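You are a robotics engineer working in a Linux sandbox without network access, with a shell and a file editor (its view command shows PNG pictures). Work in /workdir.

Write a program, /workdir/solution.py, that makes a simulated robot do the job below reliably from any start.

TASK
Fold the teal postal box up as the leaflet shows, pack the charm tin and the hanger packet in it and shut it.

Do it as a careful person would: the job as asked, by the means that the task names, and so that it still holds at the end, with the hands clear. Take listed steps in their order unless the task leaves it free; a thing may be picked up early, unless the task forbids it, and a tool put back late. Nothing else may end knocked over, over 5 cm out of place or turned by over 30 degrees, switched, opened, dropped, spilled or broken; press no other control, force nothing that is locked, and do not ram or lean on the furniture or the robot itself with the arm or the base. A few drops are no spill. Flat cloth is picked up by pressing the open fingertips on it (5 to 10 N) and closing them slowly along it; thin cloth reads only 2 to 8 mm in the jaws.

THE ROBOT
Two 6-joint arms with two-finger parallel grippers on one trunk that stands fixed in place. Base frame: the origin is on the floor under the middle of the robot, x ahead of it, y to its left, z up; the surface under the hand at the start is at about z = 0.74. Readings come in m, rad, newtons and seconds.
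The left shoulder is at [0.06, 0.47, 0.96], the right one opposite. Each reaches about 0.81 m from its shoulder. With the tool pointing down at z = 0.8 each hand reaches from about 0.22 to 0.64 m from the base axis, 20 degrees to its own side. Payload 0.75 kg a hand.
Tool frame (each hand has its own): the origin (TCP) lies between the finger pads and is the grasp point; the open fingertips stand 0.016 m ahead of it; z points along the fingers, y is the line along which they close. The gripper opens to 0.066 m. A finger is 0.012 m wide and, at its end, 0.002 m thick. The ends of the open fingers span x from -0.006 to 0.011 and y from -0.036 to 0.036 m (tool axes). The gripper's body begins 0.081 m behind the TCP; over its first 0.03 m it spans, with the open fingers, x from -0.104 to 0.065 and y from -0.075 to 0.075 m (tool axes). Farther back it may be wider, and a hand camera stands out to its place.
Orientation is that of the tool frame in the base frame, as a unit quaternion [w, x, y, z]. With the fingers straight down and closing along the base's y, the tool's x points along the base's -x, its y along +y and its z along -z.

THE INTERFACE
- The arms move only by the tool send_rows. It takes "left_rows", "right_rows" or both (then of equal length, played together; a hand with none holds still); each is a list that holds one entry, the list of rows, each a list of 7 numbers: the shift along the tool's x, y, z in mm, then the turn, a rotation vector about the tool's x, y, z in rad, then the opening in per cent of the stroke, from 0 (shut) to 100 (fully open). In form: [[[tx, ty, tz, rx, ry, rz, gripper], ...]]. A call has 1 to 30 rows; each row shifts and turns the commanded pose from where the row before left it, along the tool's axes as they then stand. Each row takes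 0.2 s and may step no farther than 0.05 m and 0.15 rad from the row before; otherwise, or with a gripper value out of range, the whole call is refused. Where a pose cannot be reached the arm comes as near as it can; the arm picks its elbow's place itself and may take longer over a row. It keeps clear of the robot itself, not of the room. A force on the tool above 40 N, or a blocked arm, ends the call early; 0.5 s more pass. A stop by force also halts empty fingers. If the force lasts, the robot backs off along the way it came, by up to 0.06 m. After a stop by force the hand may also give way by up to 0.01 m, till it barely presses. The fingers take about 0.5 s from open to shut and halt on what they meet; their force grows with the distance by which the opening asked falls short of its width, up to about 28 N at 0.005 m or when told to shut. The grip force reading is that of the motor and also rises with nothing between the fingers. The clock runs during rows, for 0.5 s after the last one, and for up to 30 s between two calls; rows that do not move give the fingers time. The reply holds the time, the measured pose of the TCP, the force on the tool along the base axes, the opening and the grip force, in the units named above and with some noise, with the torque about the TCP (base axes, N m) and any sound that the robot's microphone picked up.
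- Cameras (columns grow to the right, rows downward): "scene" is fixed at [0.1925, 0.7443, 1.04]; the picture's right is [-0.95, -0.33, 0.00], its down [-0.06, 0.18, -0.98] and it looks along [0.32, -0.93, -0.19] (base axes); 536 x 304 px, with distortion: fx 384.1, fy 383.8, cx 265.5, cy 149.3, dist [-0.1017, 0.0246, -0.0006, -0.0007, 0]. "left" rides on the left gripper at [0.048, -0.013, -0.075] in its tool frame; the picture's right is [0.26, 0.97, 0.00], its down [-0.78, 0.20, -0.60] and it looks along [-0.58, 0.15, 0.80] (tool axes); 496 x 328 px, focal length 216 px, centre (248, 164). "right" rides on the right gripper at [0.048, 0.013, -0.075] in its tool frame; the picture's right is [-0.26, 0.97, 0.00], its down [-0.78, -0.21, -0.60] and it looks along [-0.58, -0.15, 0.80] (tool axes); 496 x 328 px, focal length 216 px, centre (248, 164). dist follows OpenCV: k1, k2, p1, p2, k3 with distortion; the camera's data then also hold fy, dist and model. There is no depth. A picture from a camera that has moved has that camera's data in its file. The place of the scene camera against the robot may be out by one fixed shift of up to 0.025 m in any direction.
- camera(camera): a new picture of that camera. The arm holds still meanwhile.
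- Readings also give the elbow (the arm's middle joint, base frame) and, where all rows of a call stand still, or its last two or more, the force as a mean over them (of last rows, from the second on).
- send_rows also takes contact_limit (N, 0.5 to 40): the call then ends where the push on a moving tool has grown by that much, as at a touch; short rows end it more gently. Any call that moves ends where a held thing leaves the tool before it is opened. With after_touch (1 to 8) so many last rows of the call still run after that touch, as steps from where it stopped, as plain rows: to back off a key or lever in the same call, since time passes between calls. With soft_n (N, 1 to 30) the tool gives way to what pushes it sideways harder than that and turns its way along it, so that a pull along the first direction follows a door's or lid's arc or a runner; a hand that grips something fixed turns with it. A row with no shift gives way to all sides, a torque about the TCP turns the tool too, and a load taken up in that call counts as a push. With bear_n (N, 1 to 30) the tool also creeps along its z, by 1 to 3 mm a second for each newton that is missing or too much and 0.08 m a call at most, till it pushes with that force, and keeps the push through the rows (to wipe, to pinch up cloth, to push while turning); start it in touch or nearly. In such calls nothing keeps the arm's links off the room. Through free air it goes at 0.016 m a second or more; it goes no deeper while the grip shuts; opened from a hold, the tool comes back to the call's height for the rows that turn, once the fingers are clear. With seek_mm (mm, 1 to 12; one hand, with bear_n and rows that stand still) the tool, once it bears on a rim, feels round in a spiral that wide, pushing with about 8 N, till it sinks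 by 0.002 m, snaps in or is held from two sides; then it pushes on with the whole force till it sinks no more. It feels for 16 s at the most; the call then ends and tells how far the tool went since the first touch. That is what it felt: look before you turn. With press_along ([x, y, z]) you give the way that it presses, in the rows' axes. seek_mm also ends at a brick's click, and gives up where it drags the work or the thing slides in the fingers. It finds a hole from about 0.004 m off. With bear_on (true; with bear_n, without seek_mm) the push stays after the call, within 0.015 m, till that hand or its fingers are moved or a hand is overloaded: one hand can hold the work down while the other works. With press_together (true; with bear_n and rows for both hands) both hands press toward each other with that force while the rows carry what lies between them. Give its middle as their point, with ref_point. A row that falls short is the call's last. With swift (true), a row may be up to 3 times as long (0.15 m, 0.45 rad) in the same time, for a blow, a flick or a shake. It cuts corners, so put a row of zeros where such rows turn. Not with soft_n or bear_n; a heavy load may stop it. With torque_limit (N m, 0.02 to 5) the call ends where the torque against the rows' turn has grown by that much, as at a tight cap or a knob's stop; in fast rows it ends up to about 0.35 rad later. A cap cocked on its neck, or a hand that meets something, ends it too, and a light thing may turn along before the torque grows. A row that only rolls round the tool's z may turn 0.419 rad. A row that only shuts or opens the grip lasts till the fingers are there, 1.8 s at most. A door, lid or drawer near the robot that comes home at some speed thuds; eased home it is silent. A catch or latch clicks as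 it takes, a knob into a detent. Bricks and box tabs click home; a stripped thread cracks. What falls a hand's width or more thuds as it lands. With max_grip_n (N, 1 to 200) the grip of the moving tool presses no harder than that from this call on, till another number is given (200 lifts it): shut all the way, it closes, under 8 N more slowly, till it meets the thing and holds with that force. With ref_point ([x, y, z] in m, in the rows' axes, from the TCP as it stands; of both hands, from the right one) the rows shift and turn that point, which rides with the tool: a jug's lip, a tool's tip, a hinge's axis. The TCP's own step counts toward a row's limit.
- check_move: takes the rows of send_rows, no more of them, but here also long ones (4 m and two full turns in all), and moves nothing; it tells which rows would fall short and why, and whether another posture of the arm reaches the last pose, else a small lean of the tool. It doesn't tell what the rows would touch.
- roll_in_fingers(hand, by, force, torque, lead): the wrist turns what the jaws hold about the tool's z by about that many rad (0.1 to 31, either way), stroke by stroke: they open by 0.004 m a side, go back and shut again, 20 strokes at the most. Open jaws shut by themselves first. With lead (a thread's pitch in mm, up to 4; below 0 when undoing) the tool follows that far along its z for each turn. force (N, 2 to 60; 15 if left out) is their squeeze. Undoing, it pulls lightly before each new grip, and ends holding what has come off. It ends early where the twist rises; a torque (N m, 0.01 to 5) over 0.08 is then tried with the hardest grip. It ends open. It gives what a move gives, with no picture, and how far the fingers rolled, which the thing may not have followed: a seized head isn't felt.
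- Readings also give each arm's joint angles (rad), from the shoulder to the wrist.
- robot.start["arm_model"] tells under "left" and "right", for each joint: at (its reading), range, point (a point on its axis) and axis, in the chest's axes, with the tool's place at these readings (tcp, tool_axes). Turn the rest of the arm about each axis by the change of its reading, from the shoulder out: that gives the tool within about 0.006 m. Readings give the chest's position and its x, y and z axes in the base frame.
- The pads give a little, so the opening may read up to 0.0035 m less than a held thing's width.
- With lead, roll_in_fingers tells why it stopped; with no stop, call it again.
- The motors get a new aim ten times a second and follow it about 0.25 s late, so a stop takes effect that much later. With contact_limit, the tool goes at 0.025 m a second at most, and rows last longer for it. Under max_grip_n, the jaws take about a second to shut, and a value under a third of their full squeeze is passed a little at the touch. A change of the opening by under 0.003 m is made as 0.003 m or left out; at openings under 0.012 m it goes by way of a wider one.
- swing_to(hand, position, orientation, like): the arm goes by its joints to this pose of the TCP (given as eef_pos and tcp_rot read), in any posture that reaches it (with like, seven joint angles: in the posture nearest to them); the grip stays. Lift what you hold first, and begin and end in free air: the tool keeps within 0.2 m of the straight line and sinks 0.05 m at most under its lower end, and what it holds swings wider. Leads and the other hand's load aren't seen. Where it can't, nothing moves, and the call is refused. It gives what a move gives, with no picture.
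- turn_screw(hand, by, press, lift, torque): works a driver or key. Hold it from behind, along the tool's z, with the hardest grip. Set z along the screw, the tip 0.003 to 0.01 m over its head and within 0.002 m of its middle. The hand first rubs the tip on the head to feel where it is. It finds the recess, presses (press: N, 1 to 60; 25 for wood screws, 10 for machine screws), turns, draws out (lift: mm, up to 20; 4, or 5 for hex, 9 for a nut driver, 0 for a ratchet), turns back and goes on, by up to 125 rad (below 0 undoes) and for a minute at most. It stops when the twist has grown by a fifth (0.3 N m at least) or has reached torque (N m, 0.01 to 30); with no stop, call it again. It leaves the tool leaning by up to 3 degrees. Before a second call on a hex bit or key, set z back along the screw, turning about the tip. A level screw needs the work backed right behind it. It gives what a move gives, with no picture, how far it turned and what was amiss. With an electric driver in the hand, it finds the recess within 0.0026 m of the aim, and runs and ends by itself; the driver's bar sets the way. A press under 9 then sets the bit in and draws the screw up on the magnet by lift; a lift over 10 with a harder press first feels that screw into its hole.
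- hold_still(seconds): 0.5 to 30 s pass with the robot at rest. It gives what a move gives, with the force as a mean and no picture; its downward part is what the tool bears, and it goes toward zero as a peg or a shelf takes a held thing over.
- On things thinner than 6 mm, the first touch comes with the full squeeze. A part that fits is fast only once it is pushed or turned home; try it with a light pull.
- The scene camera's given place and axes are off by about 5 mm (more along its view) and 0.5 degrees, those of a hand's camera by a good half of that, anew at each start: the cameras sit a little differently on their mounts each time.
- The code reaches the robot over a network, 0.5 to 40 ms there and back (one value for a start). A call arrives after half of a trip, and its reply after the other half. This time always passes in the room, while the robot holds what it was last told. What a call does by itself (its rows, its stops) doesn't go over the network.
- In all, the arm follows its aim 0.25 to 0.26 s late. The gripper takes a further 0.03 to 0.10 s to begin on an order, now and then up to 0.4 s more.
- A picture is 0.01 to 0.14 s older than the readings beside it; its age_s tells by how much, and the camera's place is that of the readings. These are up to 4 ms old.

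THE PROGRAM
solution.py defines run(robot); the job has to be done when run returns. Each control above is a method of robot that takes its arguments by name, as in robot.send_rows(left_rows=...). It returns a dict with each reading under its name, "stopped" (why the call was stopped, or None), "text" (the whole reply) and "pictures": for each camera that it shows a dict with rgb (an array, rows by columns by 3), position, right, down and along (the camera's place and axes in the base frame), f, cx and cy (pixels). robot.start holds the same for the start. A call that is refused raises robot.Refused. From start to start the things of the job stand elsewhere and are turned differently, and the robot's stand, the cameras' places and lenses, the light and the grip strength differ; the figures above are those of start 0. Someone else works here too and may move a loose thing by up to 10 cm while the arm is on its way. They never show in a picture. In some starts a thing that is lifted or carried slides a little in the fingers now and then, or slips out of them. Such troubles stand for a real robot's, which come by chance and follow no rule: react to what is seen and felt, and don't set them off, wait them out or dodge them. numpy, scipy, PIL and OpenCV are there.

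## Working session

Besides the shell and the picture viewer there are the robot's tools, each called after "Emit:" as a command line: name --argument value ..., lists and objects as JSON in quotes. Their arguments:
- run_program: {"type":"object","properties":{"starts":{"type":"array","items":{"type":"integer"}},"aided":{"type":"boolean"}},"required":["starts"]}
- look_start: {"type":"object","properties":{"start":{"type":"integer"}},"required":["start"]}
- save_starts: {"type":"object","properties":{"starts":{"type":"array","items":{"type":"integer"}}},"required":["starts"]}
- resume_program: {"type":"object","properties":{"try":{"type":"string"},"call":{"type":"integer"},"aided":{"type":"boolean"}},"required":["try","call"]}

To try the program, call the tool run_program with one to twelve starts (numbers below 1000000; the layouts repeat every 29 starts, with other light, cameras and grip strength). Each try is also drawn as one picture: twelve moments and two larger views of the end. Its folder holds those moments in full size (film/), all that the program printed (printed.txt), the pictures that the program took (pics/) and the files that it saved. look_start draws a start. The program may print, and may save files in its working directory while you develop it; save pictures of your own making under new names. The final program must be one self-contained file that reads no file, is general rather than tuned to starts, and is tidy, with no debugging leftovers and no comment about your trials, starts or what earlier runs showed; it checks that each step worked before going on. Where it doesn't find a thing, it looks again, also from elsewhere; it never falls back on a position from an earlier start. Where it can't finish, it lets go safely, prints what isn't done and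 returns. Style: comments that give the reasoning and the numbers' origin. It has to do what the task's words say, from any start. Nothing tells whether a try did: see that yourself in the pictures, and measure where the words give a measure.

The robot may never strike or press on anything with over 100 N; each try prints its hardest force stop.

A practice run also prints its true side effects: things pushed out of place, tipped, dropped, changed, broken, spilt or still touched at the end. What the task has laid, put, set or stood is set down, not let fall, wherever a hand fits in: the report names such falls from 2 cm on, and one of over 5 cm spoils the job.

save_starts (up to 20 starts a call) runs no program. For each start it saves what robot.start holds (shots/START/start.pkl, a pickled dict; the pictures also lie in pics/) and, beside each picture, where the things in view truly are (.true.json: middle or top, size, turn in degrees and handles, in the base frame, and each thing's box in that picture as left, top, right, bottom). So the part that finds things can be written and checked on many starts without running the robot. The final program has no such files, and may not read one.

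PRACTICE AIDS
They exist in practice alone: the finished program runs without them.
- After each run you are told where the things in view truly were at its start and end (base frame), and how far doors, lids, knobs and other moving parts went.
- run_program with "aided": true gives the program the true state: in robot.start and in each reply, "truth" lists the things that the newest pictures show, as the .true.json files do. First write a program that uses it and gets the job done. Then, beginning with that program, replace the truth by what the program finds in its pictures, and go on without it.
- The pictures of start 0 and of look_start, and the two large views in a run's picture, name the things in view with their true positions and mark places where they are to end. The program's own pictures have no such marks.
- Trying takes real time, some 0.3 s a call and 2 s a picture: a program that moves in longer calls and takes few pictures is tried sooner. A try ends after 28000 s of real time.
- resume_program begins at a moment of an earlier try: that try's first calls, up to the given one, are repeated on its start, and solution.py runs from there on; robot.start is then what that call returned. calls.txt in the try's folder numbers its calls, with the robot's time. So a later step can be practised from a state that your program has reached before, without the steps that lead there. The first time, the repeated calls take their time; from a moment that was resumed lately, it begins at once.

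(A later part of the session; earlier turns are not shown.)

```bash
cd /workdir && ls && wc -l src/*.py tmp/*.py && cat mk.sh
```

```text
mk.sh
pics
runs
shots
show.py
solution.py
src
start0
tmp
  104 src/a_base.py
  176 src/b_model.py
  295 src/c_see.py
  171 src/d_rig.py
   28 src/e_room.py
   79 src/f_job.py
   89 src/z_dev.py
   60 tmp/b_rig0.py
   38 tmp/cal.py
   11 tmp/e.py
   26 tmp/e1.py
   14 tmp/e2.py
   12 tmp/e3.py
   69 tmp/fing.py
   72 tmp/fit0.py
   17 tmp/fk.py
   13 tmp/grid.py
   30 tmp/kin.py
   17 tmp/rect.py
   20 tmp/t.py
   22 tmp/top.py
   23 tmp/vv.py
 1386 total
cd /workdir; cat src/[a-y]_*.py src/z_dev.py "$@" > solution.py; python3 -c "import ast;ast.parse(open('solution.py').read())"
```

```bash
cd /workdir && cat src/a_base.py src/b_model.py src/c_see.py
```

```text
import numpy as np
import cv2
from scipy.spatial.transform import Rotation, Slerp
from scipy.optimize import least_squares
from scipy import ndimage
from scipy.spatial import cKDTree

X, Y, Z = np.eye(3)
HANDS = ("left", "right")
SHOULDER = {"left": np.array([0.06, 0.47, 0.96]), "right": np.array([0.06, -0.47, 0.96])}
UPPER, FORE, HAND = 0.3058, 0.300, 0.1997
DOWN = np.diag([-1.0, 1.0, -1.0])


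def vec(*a):
    return np.array(a, float)


def unit(a):
    return np.asarray(a, float) / np.linalg.norm(a)


def rot(axis, deg):
    return Rotation.from_rotvec(unit(axis) * np.radians(deg)).as_matrix()


def expm(rv):
    return cv2.Rodrigues(np.asarray(rv, float))[0]


def logm(R):
    return Rotation.from_matrix(R).as_rotvec()


def from_quat(q):
    return Rotation.from_quat([q[1], q[2], q[3], q[0]]).as_matrix()


def to_quat(R):
    q = Rotation.from_matrix(R).as_quat()
    return [float(q[3]), float(q[0]), float(q[1]), float(q[2])]


def frame(z, x=None, y=None):
    z = unit(z)
    if x is not None:
        y = unit(np.cross(z, x))
    else:
        y = unit(y - z * np.dot(y, z))
    return np.column_stack([np.cross(y, z), y, z])


def ry(a):
    c, s = np.cos(a), np.sin(a)
    return np.array([[c, 0, s], [0, 1, 0], [-s, 0, c]])


def rz(a):
    c, s = np.cos(a), np.sin(a)
    return np.array([[c, -s, 0], [s, c, 0], [0, 0, 1]])


def rx(a):
    c, s = np.cos(a), np.sin(a)
    return np.array([[1, 0, 0], [0, c, -s], [0, s, c]])


SIGN = {"left": -1.0, "right": 1.0}
KNEE = 0.196


def fk(hand, q, full=False):
    s = SIGN[hand]
    A = rz(s * q[0])
    elbow = SHOULDER[hand] + A @ ry(q[1] + KNEE) @ Z * UPPER
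    B = A @ ry(q[1] + q[2])
    wrist = elbow + B @ Z * FORE
    C = B @ rz(s * q[3]) @ ry(q[4])
    R = C @ rz(s * q[5])
    p = wrist + R[:, 2] * HAND
    if full:
        axes = np.array([s * Z, A[:, 1], A[:, 1], s * B[:, 2], C[:, 1], s * C[:, 2]])
        pts = np.array([SHOULDER[hand], SHOULDER[hand], elbow, wrist, wrist, wrist])
        return p, R, axes, pts
    return p, R


def ik(hand, p, R, flip=False):
    s = SIGN[hand]
    w = p - R[:, 2] * HAND - SHOULDER[hand]
    d = np.linalg.norm(w)
    dd = min(d, UPPER + FORE - 1e-6)
    phi = np.arctan2(w[1], w[0])
    pitch = np.arctan2(np.hypot(w[0], w[1]), w[2])
    a = np.arccos((UPPER**2 + dd**2 - FORE**2) / (2 * UPPER * dd))
    b = np.arccos((FORE**2 + dd**2 - UPPER**2) / (2 * FORE * dd))
    q1 = pitch - a - KNEE
    q2 = pitch + b - q1
    W = (rz(phi) @ ry(q1 + q2)).T @ R
    q4 = np.arccos(np.clip(W[2, 2], -1, 1)) * (-1 if flip else 1)
    k = np.sign(q4) or 1
    q3 = np.arctan2(k * W[1, 2], k * W[0, 2])
    q5 = np.arctan2(k * W[2, 1], -k * W[2, 0])
    return vec(s * phi, q1, q2, s * q3, q4, s * q5), d


# ---------------------------------------------------------------- the box as a chain of panels
TABLE = 0.740
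CARD = 0.0028


def _mirror(half):
    return half + [(-u, v) for u, v in half[::-1]]


def _panels():
    out = {"base": (None, (0, 0), (0, 1), _mirror([(76.5, -54.2), (76.5, 54.2)])),
           "front": ("base", (0, -54.2), (0, -1), _mirror([(77.5, -93.2), (77.5, -54.2)])),
           "top": ("front", (0, -93.2), (0, -1), _mirror([(74, -99.9), (74, -93.2)])),
           "inner": ("top", (0, -99.9), (0, -1), _mirror([(71, -137), (74, -99.9)])),
           "back": ("base", (0, 54.2), (0, 1), _mirror([(76.5, 54.2), (76.5, 93.1)])),
           "lid": ("back", (0, 93.1), (0, 1), _mirror([(72, 93.1), (72, 191.1)])),
           "flap": ("lid", (0, 191.1), (0, 1), _mirror([(66.7, 191.1), (55.5, 221.3)]))}
    for tag, s in (("R", 1), ("L", -1)):
        def own(pts):
            return [(s * u, v) for u, v in pts[::s]]
        out["side" + tag] = ("base", (s * 76.5, 0), (s, 0),
                             own([(76.5, -50.7), (115.5, -50.7), (115.5, 50.7), (76.5, 50.7)]))
        out["fear" + tag] = ("side" + tag, (s * 96.7, -50.7), (0, -1),
                             own([(79.3, -100), (104, -100), (113.8, -81), (113.8, -50.7), (79.3, -50.7)]))
        out["bear" + tag] = ("side" + tag, (s * 96.7, 50.7), (0, 1),
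                             own([(79.3, 50.7), (113.8, 50.7), (113.8, 78), (104, 97), (79.3, 97)]))
        out["wing" + tag] = ("lid", (s * 72, 142), (s, 0),
                             own([(72, 97), (80, 101.5), (89.5, 109.5), (103.8, 133), (103.8, 171.3), (72, 185)]))
    return out


class Panel:
    def __init__(self, name, parent, hinge, outward, outline):
        self.name, self.parent = name, parent
        self.hinge = vec(*hinge, 0) / 1000
        self.outward = vec(*outward, 0)
        self.axis = np.cross(self.outward, Z)
        self.corners = np.array([(u, v, 0) for u, v in outline], float) / 1000
        along = np.roll(self.corners, -1, 0) - self.corners
        self.lengths = np.linalg.norm(along, axis=1)
        self.along = along / self.lengths[:, None]
        self.normals = np.cross(self.along, Z)


PANELS = {name: Panel(name, *data) for name, data in _panels().items()}
HINGES = [name for name in PANELS if name != "base"]


def lineage(name):
    return [] if name == "base" else lineage(PANELS[name].parent) + [name]


class Box:
    """Pose of the floor panel's middle (x, y, z, two small tilts, yaw) and the creases' angles."""

    def __init__(self, x, y, yaw):
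        self.x = np.zeros(6 + len(HINGES))
        self.x[:6] = x, y, TABLE + CARD / 2, 0, 0, yaw

    def copy(self, **angles):
        other = Box(0, 0, 0)
        other.x = self.x.copy()
        for name, deg in angles.items():
            other[name] = deg
        return other

    def __getitem__(self, name):
        return np.degrees(self.x[6 + HINGES.index(name)])

    def __setitem__(self, name, deg):
        self.x[6 + HINGES.index(name)] = np.radians(deg)

    @property
    def R(self):
        return expm(vec(self.x[3], self.x[4], 0)) @ rz(self.x[5])

    def at(self, u, v, w):
        """Base-frame point from millimetres along, across and above the table."""
        return vec(self.x[0], self.x[1], TABLE) + rz(self.x[5]) @ vec(u, v, w) / 1000

    def dir(self, u, v, w):
        return rz(self.x[5]) @ unit(vec(u, v, w))

    def local(self, p):
        return (np.asarray(p) - vec(self.x[0], self.x[1], TABLE)) @ rz(self.x[5]) * 1000

    def frames(self):
        out = {"base": (self.R, self.x[:3])}
        for name, angle in zip(HINGES, self.x[6:]):
            panel = PANELS[name]
            R, t = out[panel.parent]
            turn = expm(panel.axis * angle)
            out[name] = (R @ turn, t + R @ (panel.hinge - turn @ panel.hinge))
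        return out

    def on(self, name, u, v, w=0):
        """Where the point (u, v) of the flat blank now is, w mm off the panel's inner face side."""
        R, t = self.frames()[name]
        return t + R @ vec(u, v, w) / 1000

    def __str__(self):
        return "(%.4f %.4f %.1f) " % (self.x[0], self.x[1], np.degrees(self.x[5])) + " ".join(
            "%s=%.0f" % (n, self[n]) for n in HINGES if abs(self[n]) > 1.5)


def _edge_samples(step=0.005):
    rows = []
    for k, panel in enumerate(PANELS.values()):
        for a, d, n, length in zip(panel.corners, panel.along, panel.normals, panel.lengths):
            count = int(length / step)
            for s in (np.arange(count) + 0.5) / max(count, 1):
                rows.append([k, *(a + d * length * s), *d, *n])
    rows = np.array(rows)
    return rows[:, 0].astype(int), rows[:, 1:4], rows[:, 4:7], rows[:, 7:10]


EDGE_PANEL, EDGE_POINT, EDGE_ALONG, EDGE_OUT = _edge_samples()
MOVES = np.array([[hinge in lineage(name) for hinge in HINGES] for name in PANELS])


def cast(frames, origin, rays, grow=0.0):
    """Nearest panel along each ray (-1: none) and its distance in ray lengths."""
    best = np.full(len(rays), np.inf)
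    which = np.full(len(rays), -1)
    for k, (name, (R, t)) in enumerate(frames.items()):
        panel = PANELS[name]
        o, d = (origin - t) @ R, rays @ R
        normals = np.vstack([panel.normals, Z, -Z])
        limits = np.r_[(panel.normals * panel.corners).sum(1) + grow, CARD / 2, CARD / 2]
        rate = d @ normals.T
        rate[np.abs(rate) < 1e-9] = 1e-9
        s = (limits - normals @ o) / rate
        enter = np.where(rate < 0, s, -np.inf).max(1)
        leave = np.where(rate > 0, s, np.inf).min(1)
        hit = (enter < leave) & (enter > 0) & (enter < best)
        best[hit], which[hit] = enter[hit], k
    return which, best


# ---------------------------------------------------------------- the fingers
def finger(width, side, back=False):
    """Corners of one finger's tapering end in the tool frame; with back, of the whole finger."""
    pts = [(x, y, 16.1) for x in (-1.4, 8.1) for y in (0.1, 2.8)]
    pts += [(x, y, -30) for x in (-17.9, 17.9) for y in (4.55, 21.3)]
    if back:
        pts += [(x, y, -52) for x in (-22, 31) for y in (4.5, 25)]
        pts += [(x, y, -74) for x in (-20, 20) for y in (4.5, 25)]
    pts = np.array(pts) / 1000
    pts[:, 1] = side * (pts[:, 1] + width / 2)
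    return pts


def cuboid(x, y, z):
    return np.array([(a, b, c) for a in x for b in y for c in z]) / 1000


HAND_BODY = [cuboid((-24, 24), (-75, 75), (-112, -74)), cuboid((-104, -20), (-30, 30), (-150, -100)),
             cuboid((20, 65), (-28, 28), (-100, -68)), cuboid((-32, 32), (-35, 35), (-230, -110))]


def skin(corners, step=0.012):
    """Points all over a block whose eight corners are listed as cuboid lists them."""
    block = corners.reshape(2, 2, 2, 3)
    counts = [int(np.linalg.norm(np.diff(block, axis=k), axis=-1).max() / step) + 2 for k in range(3)]
    s = np.stack(np.meshgrid(*(np.linspace(0, 1, n) for n in counts)), -1).reshape(-1, 3)
    s = s[((s == 0) | (s == 1)).any(1)]
    return np.einsum("ni,nj,nk,ijkc->nc", *(np.column_stack([1 - t, t]) for t in s.T), block)


BODY_SKIN = np.vstack([skin(part) for part in HAND_BODY])


def finger_skin(width, sides=(-1, 1), step=0.006):
    return np.vstack([skin(finger(width, s, True)[k:k + 8], step if k == 0 else 0.012) for s in sides for k in (0, 4, 8)])


# ---------------------------------------------------------------- pictures
def sample(image, xy):
    return ndimage.map_coordinates(image, [xy[..., 1], xy[..., 0]], order=1, cval=np.nan)


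class View:
    """One picture with the readings that belong to it."""

    def __init__(self, camera, picture, reading):
        self.camera = camera
        self.rgb = np.asarray(picture["rgb"])
        self.size = self.rgb.shape[1::-1]
        self.focal = vec(picture["f"], picture.get("fy", picture["f"]))
        self.centre = vec(picture["cx"], picture["cy"])
        self.dist = np.asarray(picture.get("dist", np.zeros(5)), float)
        axes = np.column_stack([picture["right"], picture["down"], picture["along"]])
        self.given = np.array(picture["position"], float), Rotation.from_matrix(axes).as_matrix()
        self.arms = {h: (np.array(reading[h + "_eef_pos"]), from_quat(reading[h + "_tcp_rot"]),
                         np.delete(reading[h + "_joint angles"], 2), reading[h + "_grip_width"]) for h in HANDS}
        smooth = cv2.GaussianBlur(self.rgb.astype(np.float32), (0, 0), 0.6)
        self.light = smooth.sum(-1)
        self.teal = (smooth[..., 1] + 0.5 * smooth[..., 2] - 1.5 * smooth[..., 0]) / (self.light + 30)
        self.t, self.R = self.given
        self.slip = np.zeros(6)

    def project(self, points, t=None, R=None):
        q = (points - (self.t if t is None else t)) @ (self.R if R is None else R)
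        xy = q[..., :2] / np.maximum(q[..., 2:], 1e-3)
        if self.dist.any():
            k1, k2, p1, p2, _ = self.dist
            x, y = xy[..., 0], xy[..., 1]
            r2 = np.minimum(x * x + y * y, 1.5)
            k = 1 + k1 * r2 + k2 * r2 * r2
            xy = np.stack([x * k + 2 * p1 * x * y + p2 * (r2 + 2 * x * x),
                           y * k + p1 * (r2 + 2 * y * y) + 2 * p2 * x * y], -1)
        return xy * self.focal + self.centre

    def rays(self, pixels):
        seen = (np.asarray(pixels, float) - self.centre) / self.focal
        xy = seen
        for _ in range(5 if self.dist.any() else 0):
            r2 = (xy * xy).sum(-1, keepdims=True)
            xy = seen / (1 + self.dist[0] * r2 + self.dist[1] * r2 * r2)
        return np.concatenate([xy, np.ones_like(xy[..., :1])], -1) @ self.R.T

    def on_plane(self, pixels, z):
        d = self.rays(pixels)
        return self.t + d * ((z - self.t[2]) / np.minimum(d[..., 2:], -1e-6))


def nominal_mount(hand):
    s = -SIGN[hand]
    along = unit(vec(-0.5762, s * 0.153, 0.8028))
    right = vec(s * 0.2563, 0.9666, 0)
    right = unit(right - along * (right @ along))
    return vec(0.048, -s * 0.0125, -0.075), np.column_stack([right, np.cross(along, right), along])


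def find_step(image, xy, normal, reach, usable=None, rising=False):
    """Strongest fall of image along each normal within reach px: offset, size, level before and after."""
    ks = np.arange(-reach - 2.0, reach + 2.01, 0.5)
    line = xy[:, None] + normal[:, None] * ks[None, :, None]
    values = sample(image, line) * (-1 if rising else 1)
    if usable is not None:
        values[~(sample(usable, line) > 0.99)] = np.nan
    fall = np.nan_to_num(values[:, :-8] - values[:, 8:])
    j = (fall * (1 - 0.25 * np.abs(ks[4:-4]) / reach)).argmax(1)
    part = np.take_along_axis(values, j[:, None] + np.arange(9), 1)
    size = np.nan_to_num(part[:, 0] - part[:, -1])
    share = np.clip((part - part[:, -1:]) / np.maximum(size, 1e-6)[:, None], 0, 1)
    offset = ks[j] + 0.5 * (share.sum(1) - 0.5)
    size[np.isnan(offset)] = 0
    return np.nan_to_num(offset), size, np.nan_to_num(part[:, 0]), np.nan_to_num(part[:, -1])


class Eyes:
    """Joint offsets and camera mounts of this start, and the fit of the box model to pictures."""
    ARM = {"left": 0, "right": 12}
    SCENE, COUNT = 24, 30

    def __init__(self):
        self.x = np.zeros(self.COUNT)
        arm = np.r_[np.radians([2, 1, 1, 5, 2, 3]), [0.003] * 3, [0.004] * 3]
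        self.info = np.diag(1 / np.r_[arm, arm, [0.015] * 3, [0.008] * 3] ** 2)

    def offsets(self, hand):
        return self.x[self.ARM[hand]:][:6]

    def mount(self, hand):
        t, R = nominal_mount(hand)
        x = self.x[self.ARM[hand] + 6:][:6]
        return t + x[:3], expm(x[3:]) @ R

    def true_pose(self, hand, p, R, q):
        p0, R0 = fk(hand, q)
        p1, R1 = fk(hand, q + self.offsets(hand))
        turn = R1 @ R0.T
        return p1 + turn @ (p - p0), turn @ R

    def place(self, view):
        """Set the view's camera pose; return how it shifts and turns with each unknown (6 x COUNT)."""
        J = np.zeros((6, self.COUNT))
        if view.camera == "scene":
            x = self.x[self.SCENE:]
            t, R = view.given[0] + x[:3], expm(x[3:]) @ view.given[1]
            J[:, self.SCENE:] = np.eye(6)
        else:
            h, i = view.camera, self.ARM[view.camera]
            p, Rt = self.true_pose(h, *view.arms[h][:3])
            tm, Rm = self.mount(h)
            t, R = p + Rt @ tm, Rt @ Rm
            _, _, axes, points = fk(h, view.arms[h][2] + self.offsets(h), True)
            J[:3, i:i + 6], J[3:, i:i + 6] = np.cross(axes, t - points).T, axes.T
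            J[:3, i + 6:i + 9], J[3:, i + 9:i + 12] = Rt, Rt
        view.t, view.R = t + view.slip[:3], expm(view.slip[3:]) @ R
        return J

    def mask(self, view):
        """1 where the picture isn't covered by the robot's own fingers or hands."""
        self.place(view)
        free = np.ones(view.rgb.shape[:2], np.float32)
        for h in HANDS:
            p, R = self.true_pose(h, *view.arms[h][:3])
            parts = [finger(view.arms[h][3], s, True) for s in (-1, 1)]
            if h != view.camera:
                parts += HAND_BODY
            for part in parts:
                if h == view.camera:
                    tm, Rm = self.mount(h)
                    hulls = [view.project(part[k], tm, Rm) for k in (slice(0, 8), slice(4, 12), slice(8, 16))]
                    grow = 3
                else:
                    world = p + part @ R.T
                    if ((world - view.t) @ view.R[:, 2]).min() < 0.01:
                        continue
                    hulls, grow = [view.project(world)], 5
                for xy in hulls:
                    hull = cv2.convexHull(np.clip(xy, -5000, 5000).round().astype(np.int32))
                    cv2.fillConvexPoly(free, hull, 0)
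                    cv2.polylines(free, [hull], True, 0, grow)
        view.free = free

    def fit_mount(self, hand, views):
        """The fingers' dark outline tells where the camera sits on its hand."""
        i = self.ARM[hand] + 6
        prior = np.diag(self.info)[i:i + 6].copy()
        for reach in (16, 10, 6, 4, 3, 3):
            t, R = self.mount(hand)
            rows, errors = [], []
            for view in views:
                bright = np.log(view.light + 30)
                for side in (-1, 1):
                    corners = finger(view.arms[hand][3], side)
                    xy = view.project(corners, t, R)
                    hull = cv2.convexHull(xy.astype(np.float32), returnPoints=False)[:, 0]
                    for a, b in np.sort(np.column_stack([hull, np.roll(hull, -1)])):
                        if a > 3 or np.linalg.norm(xy[a] - xy[b]) < 5:
                            continue
                        s = np.linspace(0.25, 0.75, 4) if b < 4 else np.linspace(0.03, 0.85, 10)
                        points = corners[a] + np.outer(s, corners[b] - corners[a])
                        n = unit((xy[b] - xy[a])[::-1] * [1, -1])
                        n = np.tile(n * np.sign(n @ (xy[a] - xy.mean(0))), (len(s), 1))
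                        at = view.project(points, t, R)
                        rough, size, _, _ = find_step(bright, at, n, reach, rising=True)
                        fine = find_step(view.light, at + n * rough[:, None], n, 1, rising=True)[0]
                        g = pixel_gradient(view, points, n, t, R)
                        rows.append(-np.hstack([g, np.cross(points - t, g)])[size > 0.6])
                        errors.append((rough + fine)[size > 0.6])
            A, e = np.vstack(rows), np.concatenate(errors)
            step = np.zeros(6)
            for _ in range(6):
                w = 1 / (1 + ((e - A @ step) / max(0.5, reach / 5)) ** 2) / len(views) / 0.3
                H = (A.T * w) @ A
                step = np.linalg.solve(H + np.diag(prior), (A.T * w) @ e - prior * self.x[i:i + 6])
            self.x[i:i + 6] += step
        self.info[i:i + 6, i:i + 6] += H

    def outline(self, view, box, reach):
        """Compare the box's outline with the picture: offsets in px and their derivatives."""
        frames = box.frames()
        Rs = np.array([f[0] for f in frames.values()])[EDGE_PANEL]
        ts = np.array([f[1] for f in frames.values()])[EDGE_PANEL]
        mid = ts + np.einsum("nij,nj->ni", Rs, EDGE_POINT)
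        along = np.einsum("nij,nj->ni", Rs, EDGE_ALONG)
        out = np.einsum("nij,nj->ni", Rs, EDGE_OUT)
        across = np.cross(mid - view.t, along)
        across *= np.sign((across * out).sum(1))[:, None]
        across /= np.linalg.norm(across, axis=1)[:, None]
        points = mid + Rs[:, :, 2] * (np.sign((across * Rs[:, :, 2]).sum(1)) * CARD / 2)[:, None]
        depth = (points - view.t) @ view.R[:, 2]
        xy = view.project(points)
        k = np.flatnonzero((depth > 0.02) & (xy > 2).all(1) & (xy < np.array(view.size) - 3).all(1))
        k = k[sample(view.free, xy[k]) > 0.99]
        n = (view.project(points[k] + along[k] * 1e-3) - xy[k])[:, ::-1] * [1, -1]
        n /= np.linalg.norm(n, axis=1)[:, None] + 1e-12
        n *= np.sign(((view.project(points[k] + across[k] * 1e-3) - xy[k]) * n).sum(1))[:, None]
        clear = np.ones(len(k), bool)
        for gap in (1.0, 3.5):
            clear &= cast(frames, view.t, view.rays(xy[k] + n * gap))[0] < 0
        k, n = k[clear], n[clear]
        offset, size, inside, outside = find_step(view.teal, xy[k], n, reach, view.free)
        good = (size > 0.15) & (inside > 0.1) & (outside < 0.05)
        expected = len(k)
        k, n, offset = k[good], n[good], offset[good]
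        g = pixel_gradient(view, points[k], n, view.t, view.R)
        by_camera = -np.hstack([g, np.cross(points[k] - view.t, g)])
        by_box = np.zeros((len(k), len(box.x)))
        by_box[:, :3], by_box[:, 3:6] = g, np.cross(points[k] - box.x[:3], g)
        for j, name in enumerate(HINGES):
            R, t = frames[name]
            lever = points[k] - (t + R @ PANELS[name].hinge)
            by_box[:, 6 + j] = np.cross(lever, g) @ (R @ PANELS[name].axis) * MOVES[EDGE_PANEL[k], j]
        view.edges = xy[k], n, offset, expected
        return offset, by_camera, by_box

    def fit(self, views, box, spread, reaches=(8, 5, 3, 2, 2), slip=(0.0005, 0.0015), learn=False):
        """Fit box (and, with learn, the calibration) to the views; spread: the prior's sigmas for box.x."""
        start, start_x = box.x.copy(), self.x.copy()
        box = box.copy()
        nb, nc = len(box.x), self.COUNT
        prior = np.zeros((nb + nc + 6 * len(views),) * 2)
        prior[:nb, :nb] = np.diag(1 / np.asarray(spread) ** 2)
        prior[nb:nb + nc, nb:nb + nc] = self.info * (1 if learn else 1e6)
        prior[nb + nc:, nb + nc:] = np.diag(np.tile(np.repeat(1 / np.square(slip), 3), len(views)))
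        for view in views:
            self.mask(view)
        for reach in reaches:
            blocks, errors = [], []
            for i, view in enumerate(views):
                J = self.place(view)
                e, by_camera, by_box = self.outline(view, box, reach)
                A = np.zeros((len(e), len(prior)))
                A[:, :nb], A[:, nb:nb + nc] = by_box, by_camera @ J
                A[:, nb + nc + 6 * i:][:, :6] = by_camera
                blocks.append(A)
                errors.append(e)
            A, e = np.vstack(blocks), np.concatenate(errors)
            now = np.concatenate([box.x - start, self.x - start_x] + [view.slip for view in views])
            step = np.zeros(len(prior))
            for scale in np.array([1.5, 1, 0.6, 0.4, 0.3]) * max(reach, 2):
                w = 1 / (1 + ((e - A @ step) / scale) ** 2) ** 2
                H = (A.T * w) @ A + prior
                step = np.linalg.solve(H, (A.T * w) @ e - prior @ now)
            box.x += step[:nb]
            self.x += step[nb:nb + nc]
            for i, view in enumerate(views):
                view.slip = view.slip + step[nb + nc + 6 * i:][:6]
        cov = np.linalg.inv(H)
        if learn:
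            self.info = np.linalg.inv(cov[nb:nb + nc, nb:nb + nc])
        box.sigma = np.sqrt(np.diag(cov)[:nb])
        for view in views:
            self.place(view)
            view.matched = int((np.abs(self.outline(view, box, 2)[0]) < 1.2).sum())
            view.expected = view.edges[3]
        box.match = sum(v.matched for v in views) / max(1, sum(v.expected for v in views))
        return box


def pixel_gradient(view, points, normals, t, R):
    """How many px each point's image moves along its normal for a metre of the point's motion."""
    base = view.project(points, t, R)
    return np.column_stack([((view.project(points + d * 1e-4, t, R) - base) * normals).sum(1) for d in np.eye(3)]) * 1e4


def spread(shift=0.003, yaw=1.0, others=0.01, **creases):
    """Prior sigmas: metres for the place on the table, degrees for yaw and creases."""
    return np.r_[shift, shift, 1e-4, 1e-3, 1e-3, np.radians([yaw] + [creases.get(n, others) for n in HINGES])]


def search_blank(view, near=None, radius=0.1, turns=range(0, 360, 4), cell=0.004):
    """Lay the flat blank's shape over the picture, warped onto the table: (score, Box)."""
    centre = vec(0.4, 0) if near is None else near.x[:2]
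    half = int((radius + 0.24) / cell)
    grid = np.arange(-half, half + 1) * cell
    gx, gy = np.meshgrid(centre[0] + grid, centre[1] + grid)
    points = np.stack([gx, gy, np.full_like(gx, TABLE + CARD)], -1)
    xy = view.project(points)
    teal, light = sample(view.teal, xy), sample(view.light, xy)
    known = (sample(view.free, xy) > 0.99) & ((points - view.t) @ view.R[:, 2] > 0.02)
    evidence = np.where(known & (teal > 0.17), 1.0, np.where(known & (light > 150), -1.0, 0.0)).astype(np.float32)
    size = int(0.24 / cell)
    best = (-np.inf, None)
    for deg in turns:
        yaw = np.radians(deg) + (0 if near is None else near.x[5])
        shape = np.zeros((2 * size + 1,) * 2, np.float32)
        for panel in PANELS.values():
            cv2.fillConvexPoly(shape, ((panel.corners @ rz(yaw).T)[:, :2] / cell * 16 + size * 16).astype(np.int32),
                               1, shift=4)
        _, score, _, (i, j) = cv2.minMaxLoc(cv2.matchTemplate(evidence, shape, cv2.TM_CCORR))
        if score / shape.sum() > best[0]:
            best = score / shape.sum(), Box(gx[0, i + size], gy[j + size, 0], yaw)
    return best
```

```bash
cd /workdir && cat src/d_rig.py src/e_room.py src/f_job.py
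```

```text
# ---------------------------------------------------------------- moving the arms
STROKE = 0.066
STIFFNESS = vec(100, 320, 240, 25, 130, 25)


def between(a, b, s):
    return a[0] + (b[0] - a[0]) * s, a[1] @ expm(logm(a[1].T @ b[1]) * s)


class Arm:
    def __init__(self, hand):
        self.hand = hand
        # Joint friction leaves waist, shoulder and elbow behind their aim: [when turning down, when turning up].
        self.lags = np.radians([[0.1, -0.05], [0.95, -0.5], [0.3, -0.4]])
        self.lag = np.zeros(3)
        self.run = np.zeros(3)
        self.turn_trim = np.zeros(3)
        self.push = np.zeros(3)


class Rig:
    def __init__(self, robot):
        self.robot, self.reading = robot, robot.start
        self.eyes = Eyes()
        self.arms = {h: Arm(h) for h in HANDS}
        for h, arm in self.arms.items():
            arm.width = self.width(h)
            self.resync(h)

    def read(self, hand):
        return np.array(self.reading[hand + "_eef_pos"]), from_quat(self.reading[hand + "_tcp_rot"])

    def joints(self, hand):
        return np.delete(self.reading[hand + "_joint angles"], 2)

    def width(self, hand):
        return self.reading[hand + "_grip_width"]

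    def pose(self, hand):
        return self.eyes.true_pose(hand, *self.read(hand), self.joints(hand))

    def resync(self, hand):
        arm = self.arms[hand]
        arm.command, arm.q = self.read(hand), self.joints(hand)
        arm.aim = self.pose(hand)
        arm.lag, arm.run = np.zeros(3), np.zeros(3)

    def _command(self, hand, pose):
        """The pose to ask for so that the hand truly comes to rest at pose."""
        arm = self.arms[hand]
        q = min((ik(hand, *pose, flip)[0] - self.eyes.offsets(hand) for flip in (False, True)),
                key=lambda q: np.abs(q - arm.q).sum())
        dq = (q - arm.q)[:3]
        arm.run = np.where(arm.run * dq > 0, arm.run + dq, np.where(np.abs(dq) > 2e-4, dq, arm.run))
        arm.lag += (np.where(dq > 0, arm.lags[:, 1], arm.lags[:, 0]) - arm.lag) * np.minimum(1, np.abs(dq) / 0.002)
        arm.q, arm.aim = q, pose
        q = q.copy()
        q[:3] -= arm.lag
        if arm.push.any():
            p, R, axes, points = fk(hand, q, True)
            q += np.cross(axes, p + R[:, 2] * 0.016 - points) @ arm.push / STIFFNESS
        p, R = fk(hand, q)
        return p, expm(arm.turn_trim) @ R

    def play(self, paths, widths=None, **options):
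        """Run the hands along lists of true poses, one row each. False if the robot stopped early."""
        count = len(next(iter(paths.values())))
        widths = {h: np.broadcast_to((widths or {}).get(h, self.arms[h].width), count) for h in paths}
        for first in range(0, count, 30):
            rows = {}
            for h, path in paths.items():
                arm, out = self.arms[h], []
                for pose, arm.width in zip(path[first:first + 30], widths[h][first:first + 30]):
                    (p0, R0), (p1, R1) = arm.command, self._command(h, pose)
                    arm.command = p1, R1
                    opening = np.clip(100 * arm.width / STROKE, 0, 100)
                    out.append([float(v) for v in (*(R0.T @ (p1 - p0) * 1000), *logm(R0.T @ R1), opening)])
                rows[h + "_rows"] = [out]
            self.reading = self.call("send_rows", **rows, **options)
            if self.reading["stopped"] or "out of reach" in self.reading["text"]:
                for h in paths:
                    self.resync(h)
                return False
        return True

    def call(self, name, **args):
        return getattr(self.robot, name)(**args)

    def move(self, ways, step=0.025, turn=0.11, widths=None, rows=1, **options):
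        """Go through each hand's list of poses in straight lines, at most step m and turn rad a row."""
        ways = {h: [self.arms[h].aim] + (w if isinstance(w, list) else [w]) for h, w in ways.items()}
        paths = {h: [] for h in ways}
        for i in range(len(next(iter(ways.values()))) - 1):
            count = max(rows, *(int(np.ceil(max(np.linalg.norm(w[i + 1][0] - w[i][0]) / step,
                                                np.linalg.norm(logm(w[i][1].T @ w[i + 1][1])) / turn)))
                                for w in ways.values()))
            for h, w in ways.items():
                paths[h] += [between(w[i], w[i + 1], (k + 1) / count) for k in range(count)]
        return self.play(paths, widths, **options)

    def route(self, hand, pose):
        """Poses along the straight line in joint space, which stays clear of the wrist's singular stretch."""
        start, end = self.arms[hand].q + self.eyes.offsets(hand), ik(hand, *pose)[0]
        count = int(np.abs(end - start).max() / 0.25) + 2
        return [fk(hand, start + (end - start) * (k + 1) / count) for k in range(count)]

    def travel(self, poses, widths=None):
        routes = {h: self.route(h, pose) for h, pose in poses.items()}
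        count = max(len(r) for r in routes.values())
        return self.move({h: r + r[-1:] * (count - len(r)) for h, r in routes.items()}, 0.035, 0.12, widths)

    def error(self, hand):
        return self.pose(hand)[0] - self.arms[hand].aim[0]

    def learn(self, hand):
        """In free air, what is left between command and reading is the friction's doing."""
        arm = self.arms[hand]
        p, R = self.read(hand)
        _, _, axes, points = fk(hand, self.joints(hand), True)
        lag = np.linalg.solve(np.cross(axes[:3], p - points[:3]).T, p - arm.command[0])
        arm.turn_trim -= 0.5 * logm(self.pose(hand)[1] @ arm.aim[1].T)
        arm.turn_trim = np.clip(arm.turn_trim, -0.04, 0.04)
        for j in range(3):
            change = lag[j] - arm.lag[j]
            if abs(arm.run[j]) > 0.003:
                side = int(arm.run[j] > 0)
                arm.lags[j, side] += 0.7 * (lag[j] - arm.lags[j, side])
            else:
                arm.lags[j] += 0.3 * change
            if j == 0:
                arm.lags[0] = arm.lags[0].mean() + np.radians([0.07, -0.07])
        arm.lags[:, 0] = np.maximum(arm.lags[:, 0], arm.lags[:, 1])
        arm.lag = lag
        arm.q = arm.q.copy()
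        arm.q[:3] += np.linalg.solve(np.cross(axes[:3], p - points[:3]).T, self.error(hand))

    def settle(self, *hands, within=0.001, tries=4):
        for _ in range(tries):
            off = [h for h in hands if np.linalg.norm(self.error(h)) > within]
            if not off:
                return True
            for h in off:
                self.learn(h)
            self.play({h: [self.arms[h].aim] for h in off})
        return all(np.linalg.norm(self.error(h)) < 2 * within for h in hands)

    def grip(self, hand, width, **options):
        return self.play({hand: [self.arms[hand].aim] * 2}, {hand: width}, **options)

    def look(self, camera):
        return View(camera, self.call("camera", camera=camera)["pictures"][camera], self.reading)


def tip_pose(point, R, width=0.0, side=0):
    """The tool pose that puts a fingertip's inner edge (side -1 or 1; 0: the shut pair's end) at point."""
    return point - R @ vec(0.0034, side * width / 2, 0.0161), R


def tip_of(pose, width=0.0, side=0):
    return pose[0] + pose[1] @ vec(0.0034, side * width / 2, 0.0161)


def lowest(R, width):
    """How far the fingers' lowest corner lies under the tool's origin."""
    return -min((finger(width, s, True) @ R[2]).min() for s in (-1, 1))


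def lowest_of_tip(R):
    return -(R @ vec(0.0034, 0, 0.0161))[2]


# ---------------------------------------------------------------- room to move
LIMITS = np.array([[-3.05, -1.82, 0.035, -3.05, 0.0, -3.05], [3.05, 1.22, 3.1, 3.05, 2.2, 3.05]])
STAND = 0.165, 0.835


def hand_points(pose, width):
    return pose[0] + np.vstack([BODY_SKIN, finger_skin(width)]) @ pose[1].T


def gap_to_box(points, box):
    gaps = []
    for name, (R, t) in box.frames().items():
        panel, q = PANELS[name], (points - t) @ R
        aside = (q @ panel.normals.T - (panel.normals * panel.corners).sum(1)).max(1)
        gaps.append(np.hypot(np.maximum(aside, 0), q[:, 2]).min() - CARD / 2)
    return min(gaps)


def gap_to_stand(points):
    return np.maximum(points[:, 0] - STAND[0], points[:, 2] - STAND[1]).min()


def joint_margin(hand, pose):
    """Least distance of a joint from its end in rad; a nearly stretched arm counts as one at its end."""
    q, reach = ik(hand, *pose)
    return min((q - LIMITS[0]).min(), (LIMITS[1] - q).min(), (UPPER + FORE - reach) * 10)


# ---------------------------------------------------------------- the job
class Job:
    def __init__(self, rig):
        self.rig = rig
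        self.box = None

    def orient(self, yaw):
        """Fix which arm works at the lid and which at the front; everything after this is mirror-symmetric."""
        self.flip = 1 if np.cos(yaw) > 0 else -1
        self.lid_hand, self.front_hand = HANDS[::self.flip]
        self.far, self.near = "RL"[::self.flip]

    def at(self, a, v, w):
        return self.box.at(self.flip * a, v, w)

    def dir(self, a, v, w=0):
        return self.box.dir(self.flip * a, v, w)

    def local(self, p):
        return self.box.local(p) * [self.flip, 1, 1]

    def stance(self, lean_a, lean_v, camera):
        """Fingers down, the wrist leaning by these degrees along a and v, the camera facing this way (a, v)."""
        return frame(-self.dir(np.tan(np.radians(lean_a)), np.tan(np.radians(lean_v)), 1), x=self.dir(*camera))

    def press(self, hand, point, R, width, force):
        """Come down on point, feel its true height and bear on it."""
        rig, arm = self.rig, self.rig.arms[hand]
        drop = lowest(R, width) - lowest_of_tip(R)
        rig.move({hand: tip_pose(point + Z * (drop + 0.005), R)}, 0.012, widths={hand: width})
        rig.settle(hand, tries=1)
        arm.push = -Z * 8
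        rig.move({hand: tip_pose(point + Z * drop, R)}, 0.003)
        arm.push = -Z * force
        rig.move({hand: (arm.aim[0] + Z * rig.error(hand)[2], R)}, rows=2)

    def release(self, hand, rise=0.03):
        arm = self.rig.arms[hand]
        arm.push = np.zeros(3)
        self.rig.move({hand: (arm.aim[0] + Z * 0.004, arm.aim[1])}, rows=2)
        self.rig.move({hand: (arm.aim[0] + Z * rise, arm.aim[1])})

    def observe(self, cameras, shift=0.004, yaw=1.5, **creases):
        views = [self.rig.look(c) for c in cameras]
        self.box = self.rig.eyes.fit(views, self.box, spread(shift, yaw, **creases), reaches=(16, 10, 6, 4, 2, 2))
        return self.box

    def slide(self, goal, places):
        """Drag the blank to the pose goal, each hand bearing on its place (a, v) of it."""
        rig, start = self.rig, self.box
        turns = {h: frame(vec(0.1, SIGN[h] * 0.5, -1), x=vec(-1, -SIGN[h], 0)) for h in places}
        rig.travel({h: tip_pose(self.at(*av, 60), turns[h]) for h, av in places.items()}, dict.fromkeys(places, 0.0))
        for h, av in places.items():
            self.press(h, self.at(*av, 2.8), turns[h], 0.0, 7)
        tips = {h: start.local(tip_of(rig.pose(h))) for h in places}
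        change = goal.x[:6] - start.x[:6]
        change[5] = (change[5] + np.pi) % (2 * np.pi) - np.pi
        count = int(max(np.linalg.norm(change[:2]) / 0.03, abs(change[5]) / 0.2)) + 1
        for k in range(count):
            self.box = start.copy()
            self.box.x[:6] += change * (k + 1) / count
            ways = {h: tip_pose(self.box.at(*tips[h]), turns[h]) for h in places}
            for h in places:
                rig.arms[h].push = -Z * 7 + unit(ways[h][0] - rig.arms[h].aim[0]) * 3
            rig.move(ways, 0.006)
            self.note("slide")
        ends = {h: tip_of(rig.pose(h)) for h in places}
        if len(places) == 2:
            was, now = (self.box.at(*tips["left"]) - self.box.at(*tips["right"])), ends["left"] - ends["right"]
            self.box.x[5] += np.arcsin(np.cross(unit(was), unit(now))[2])
        self.box.x[:2] += np.mean([ends[h] - self.box.at(*tips[h]) for h in places], 0)[:2]
        for h in places:
            rig.arms[h].aim = rig.pose(h)[0], turns[h]
            self.release(h, 0.09)

    def note(self, tag):
        pass
```

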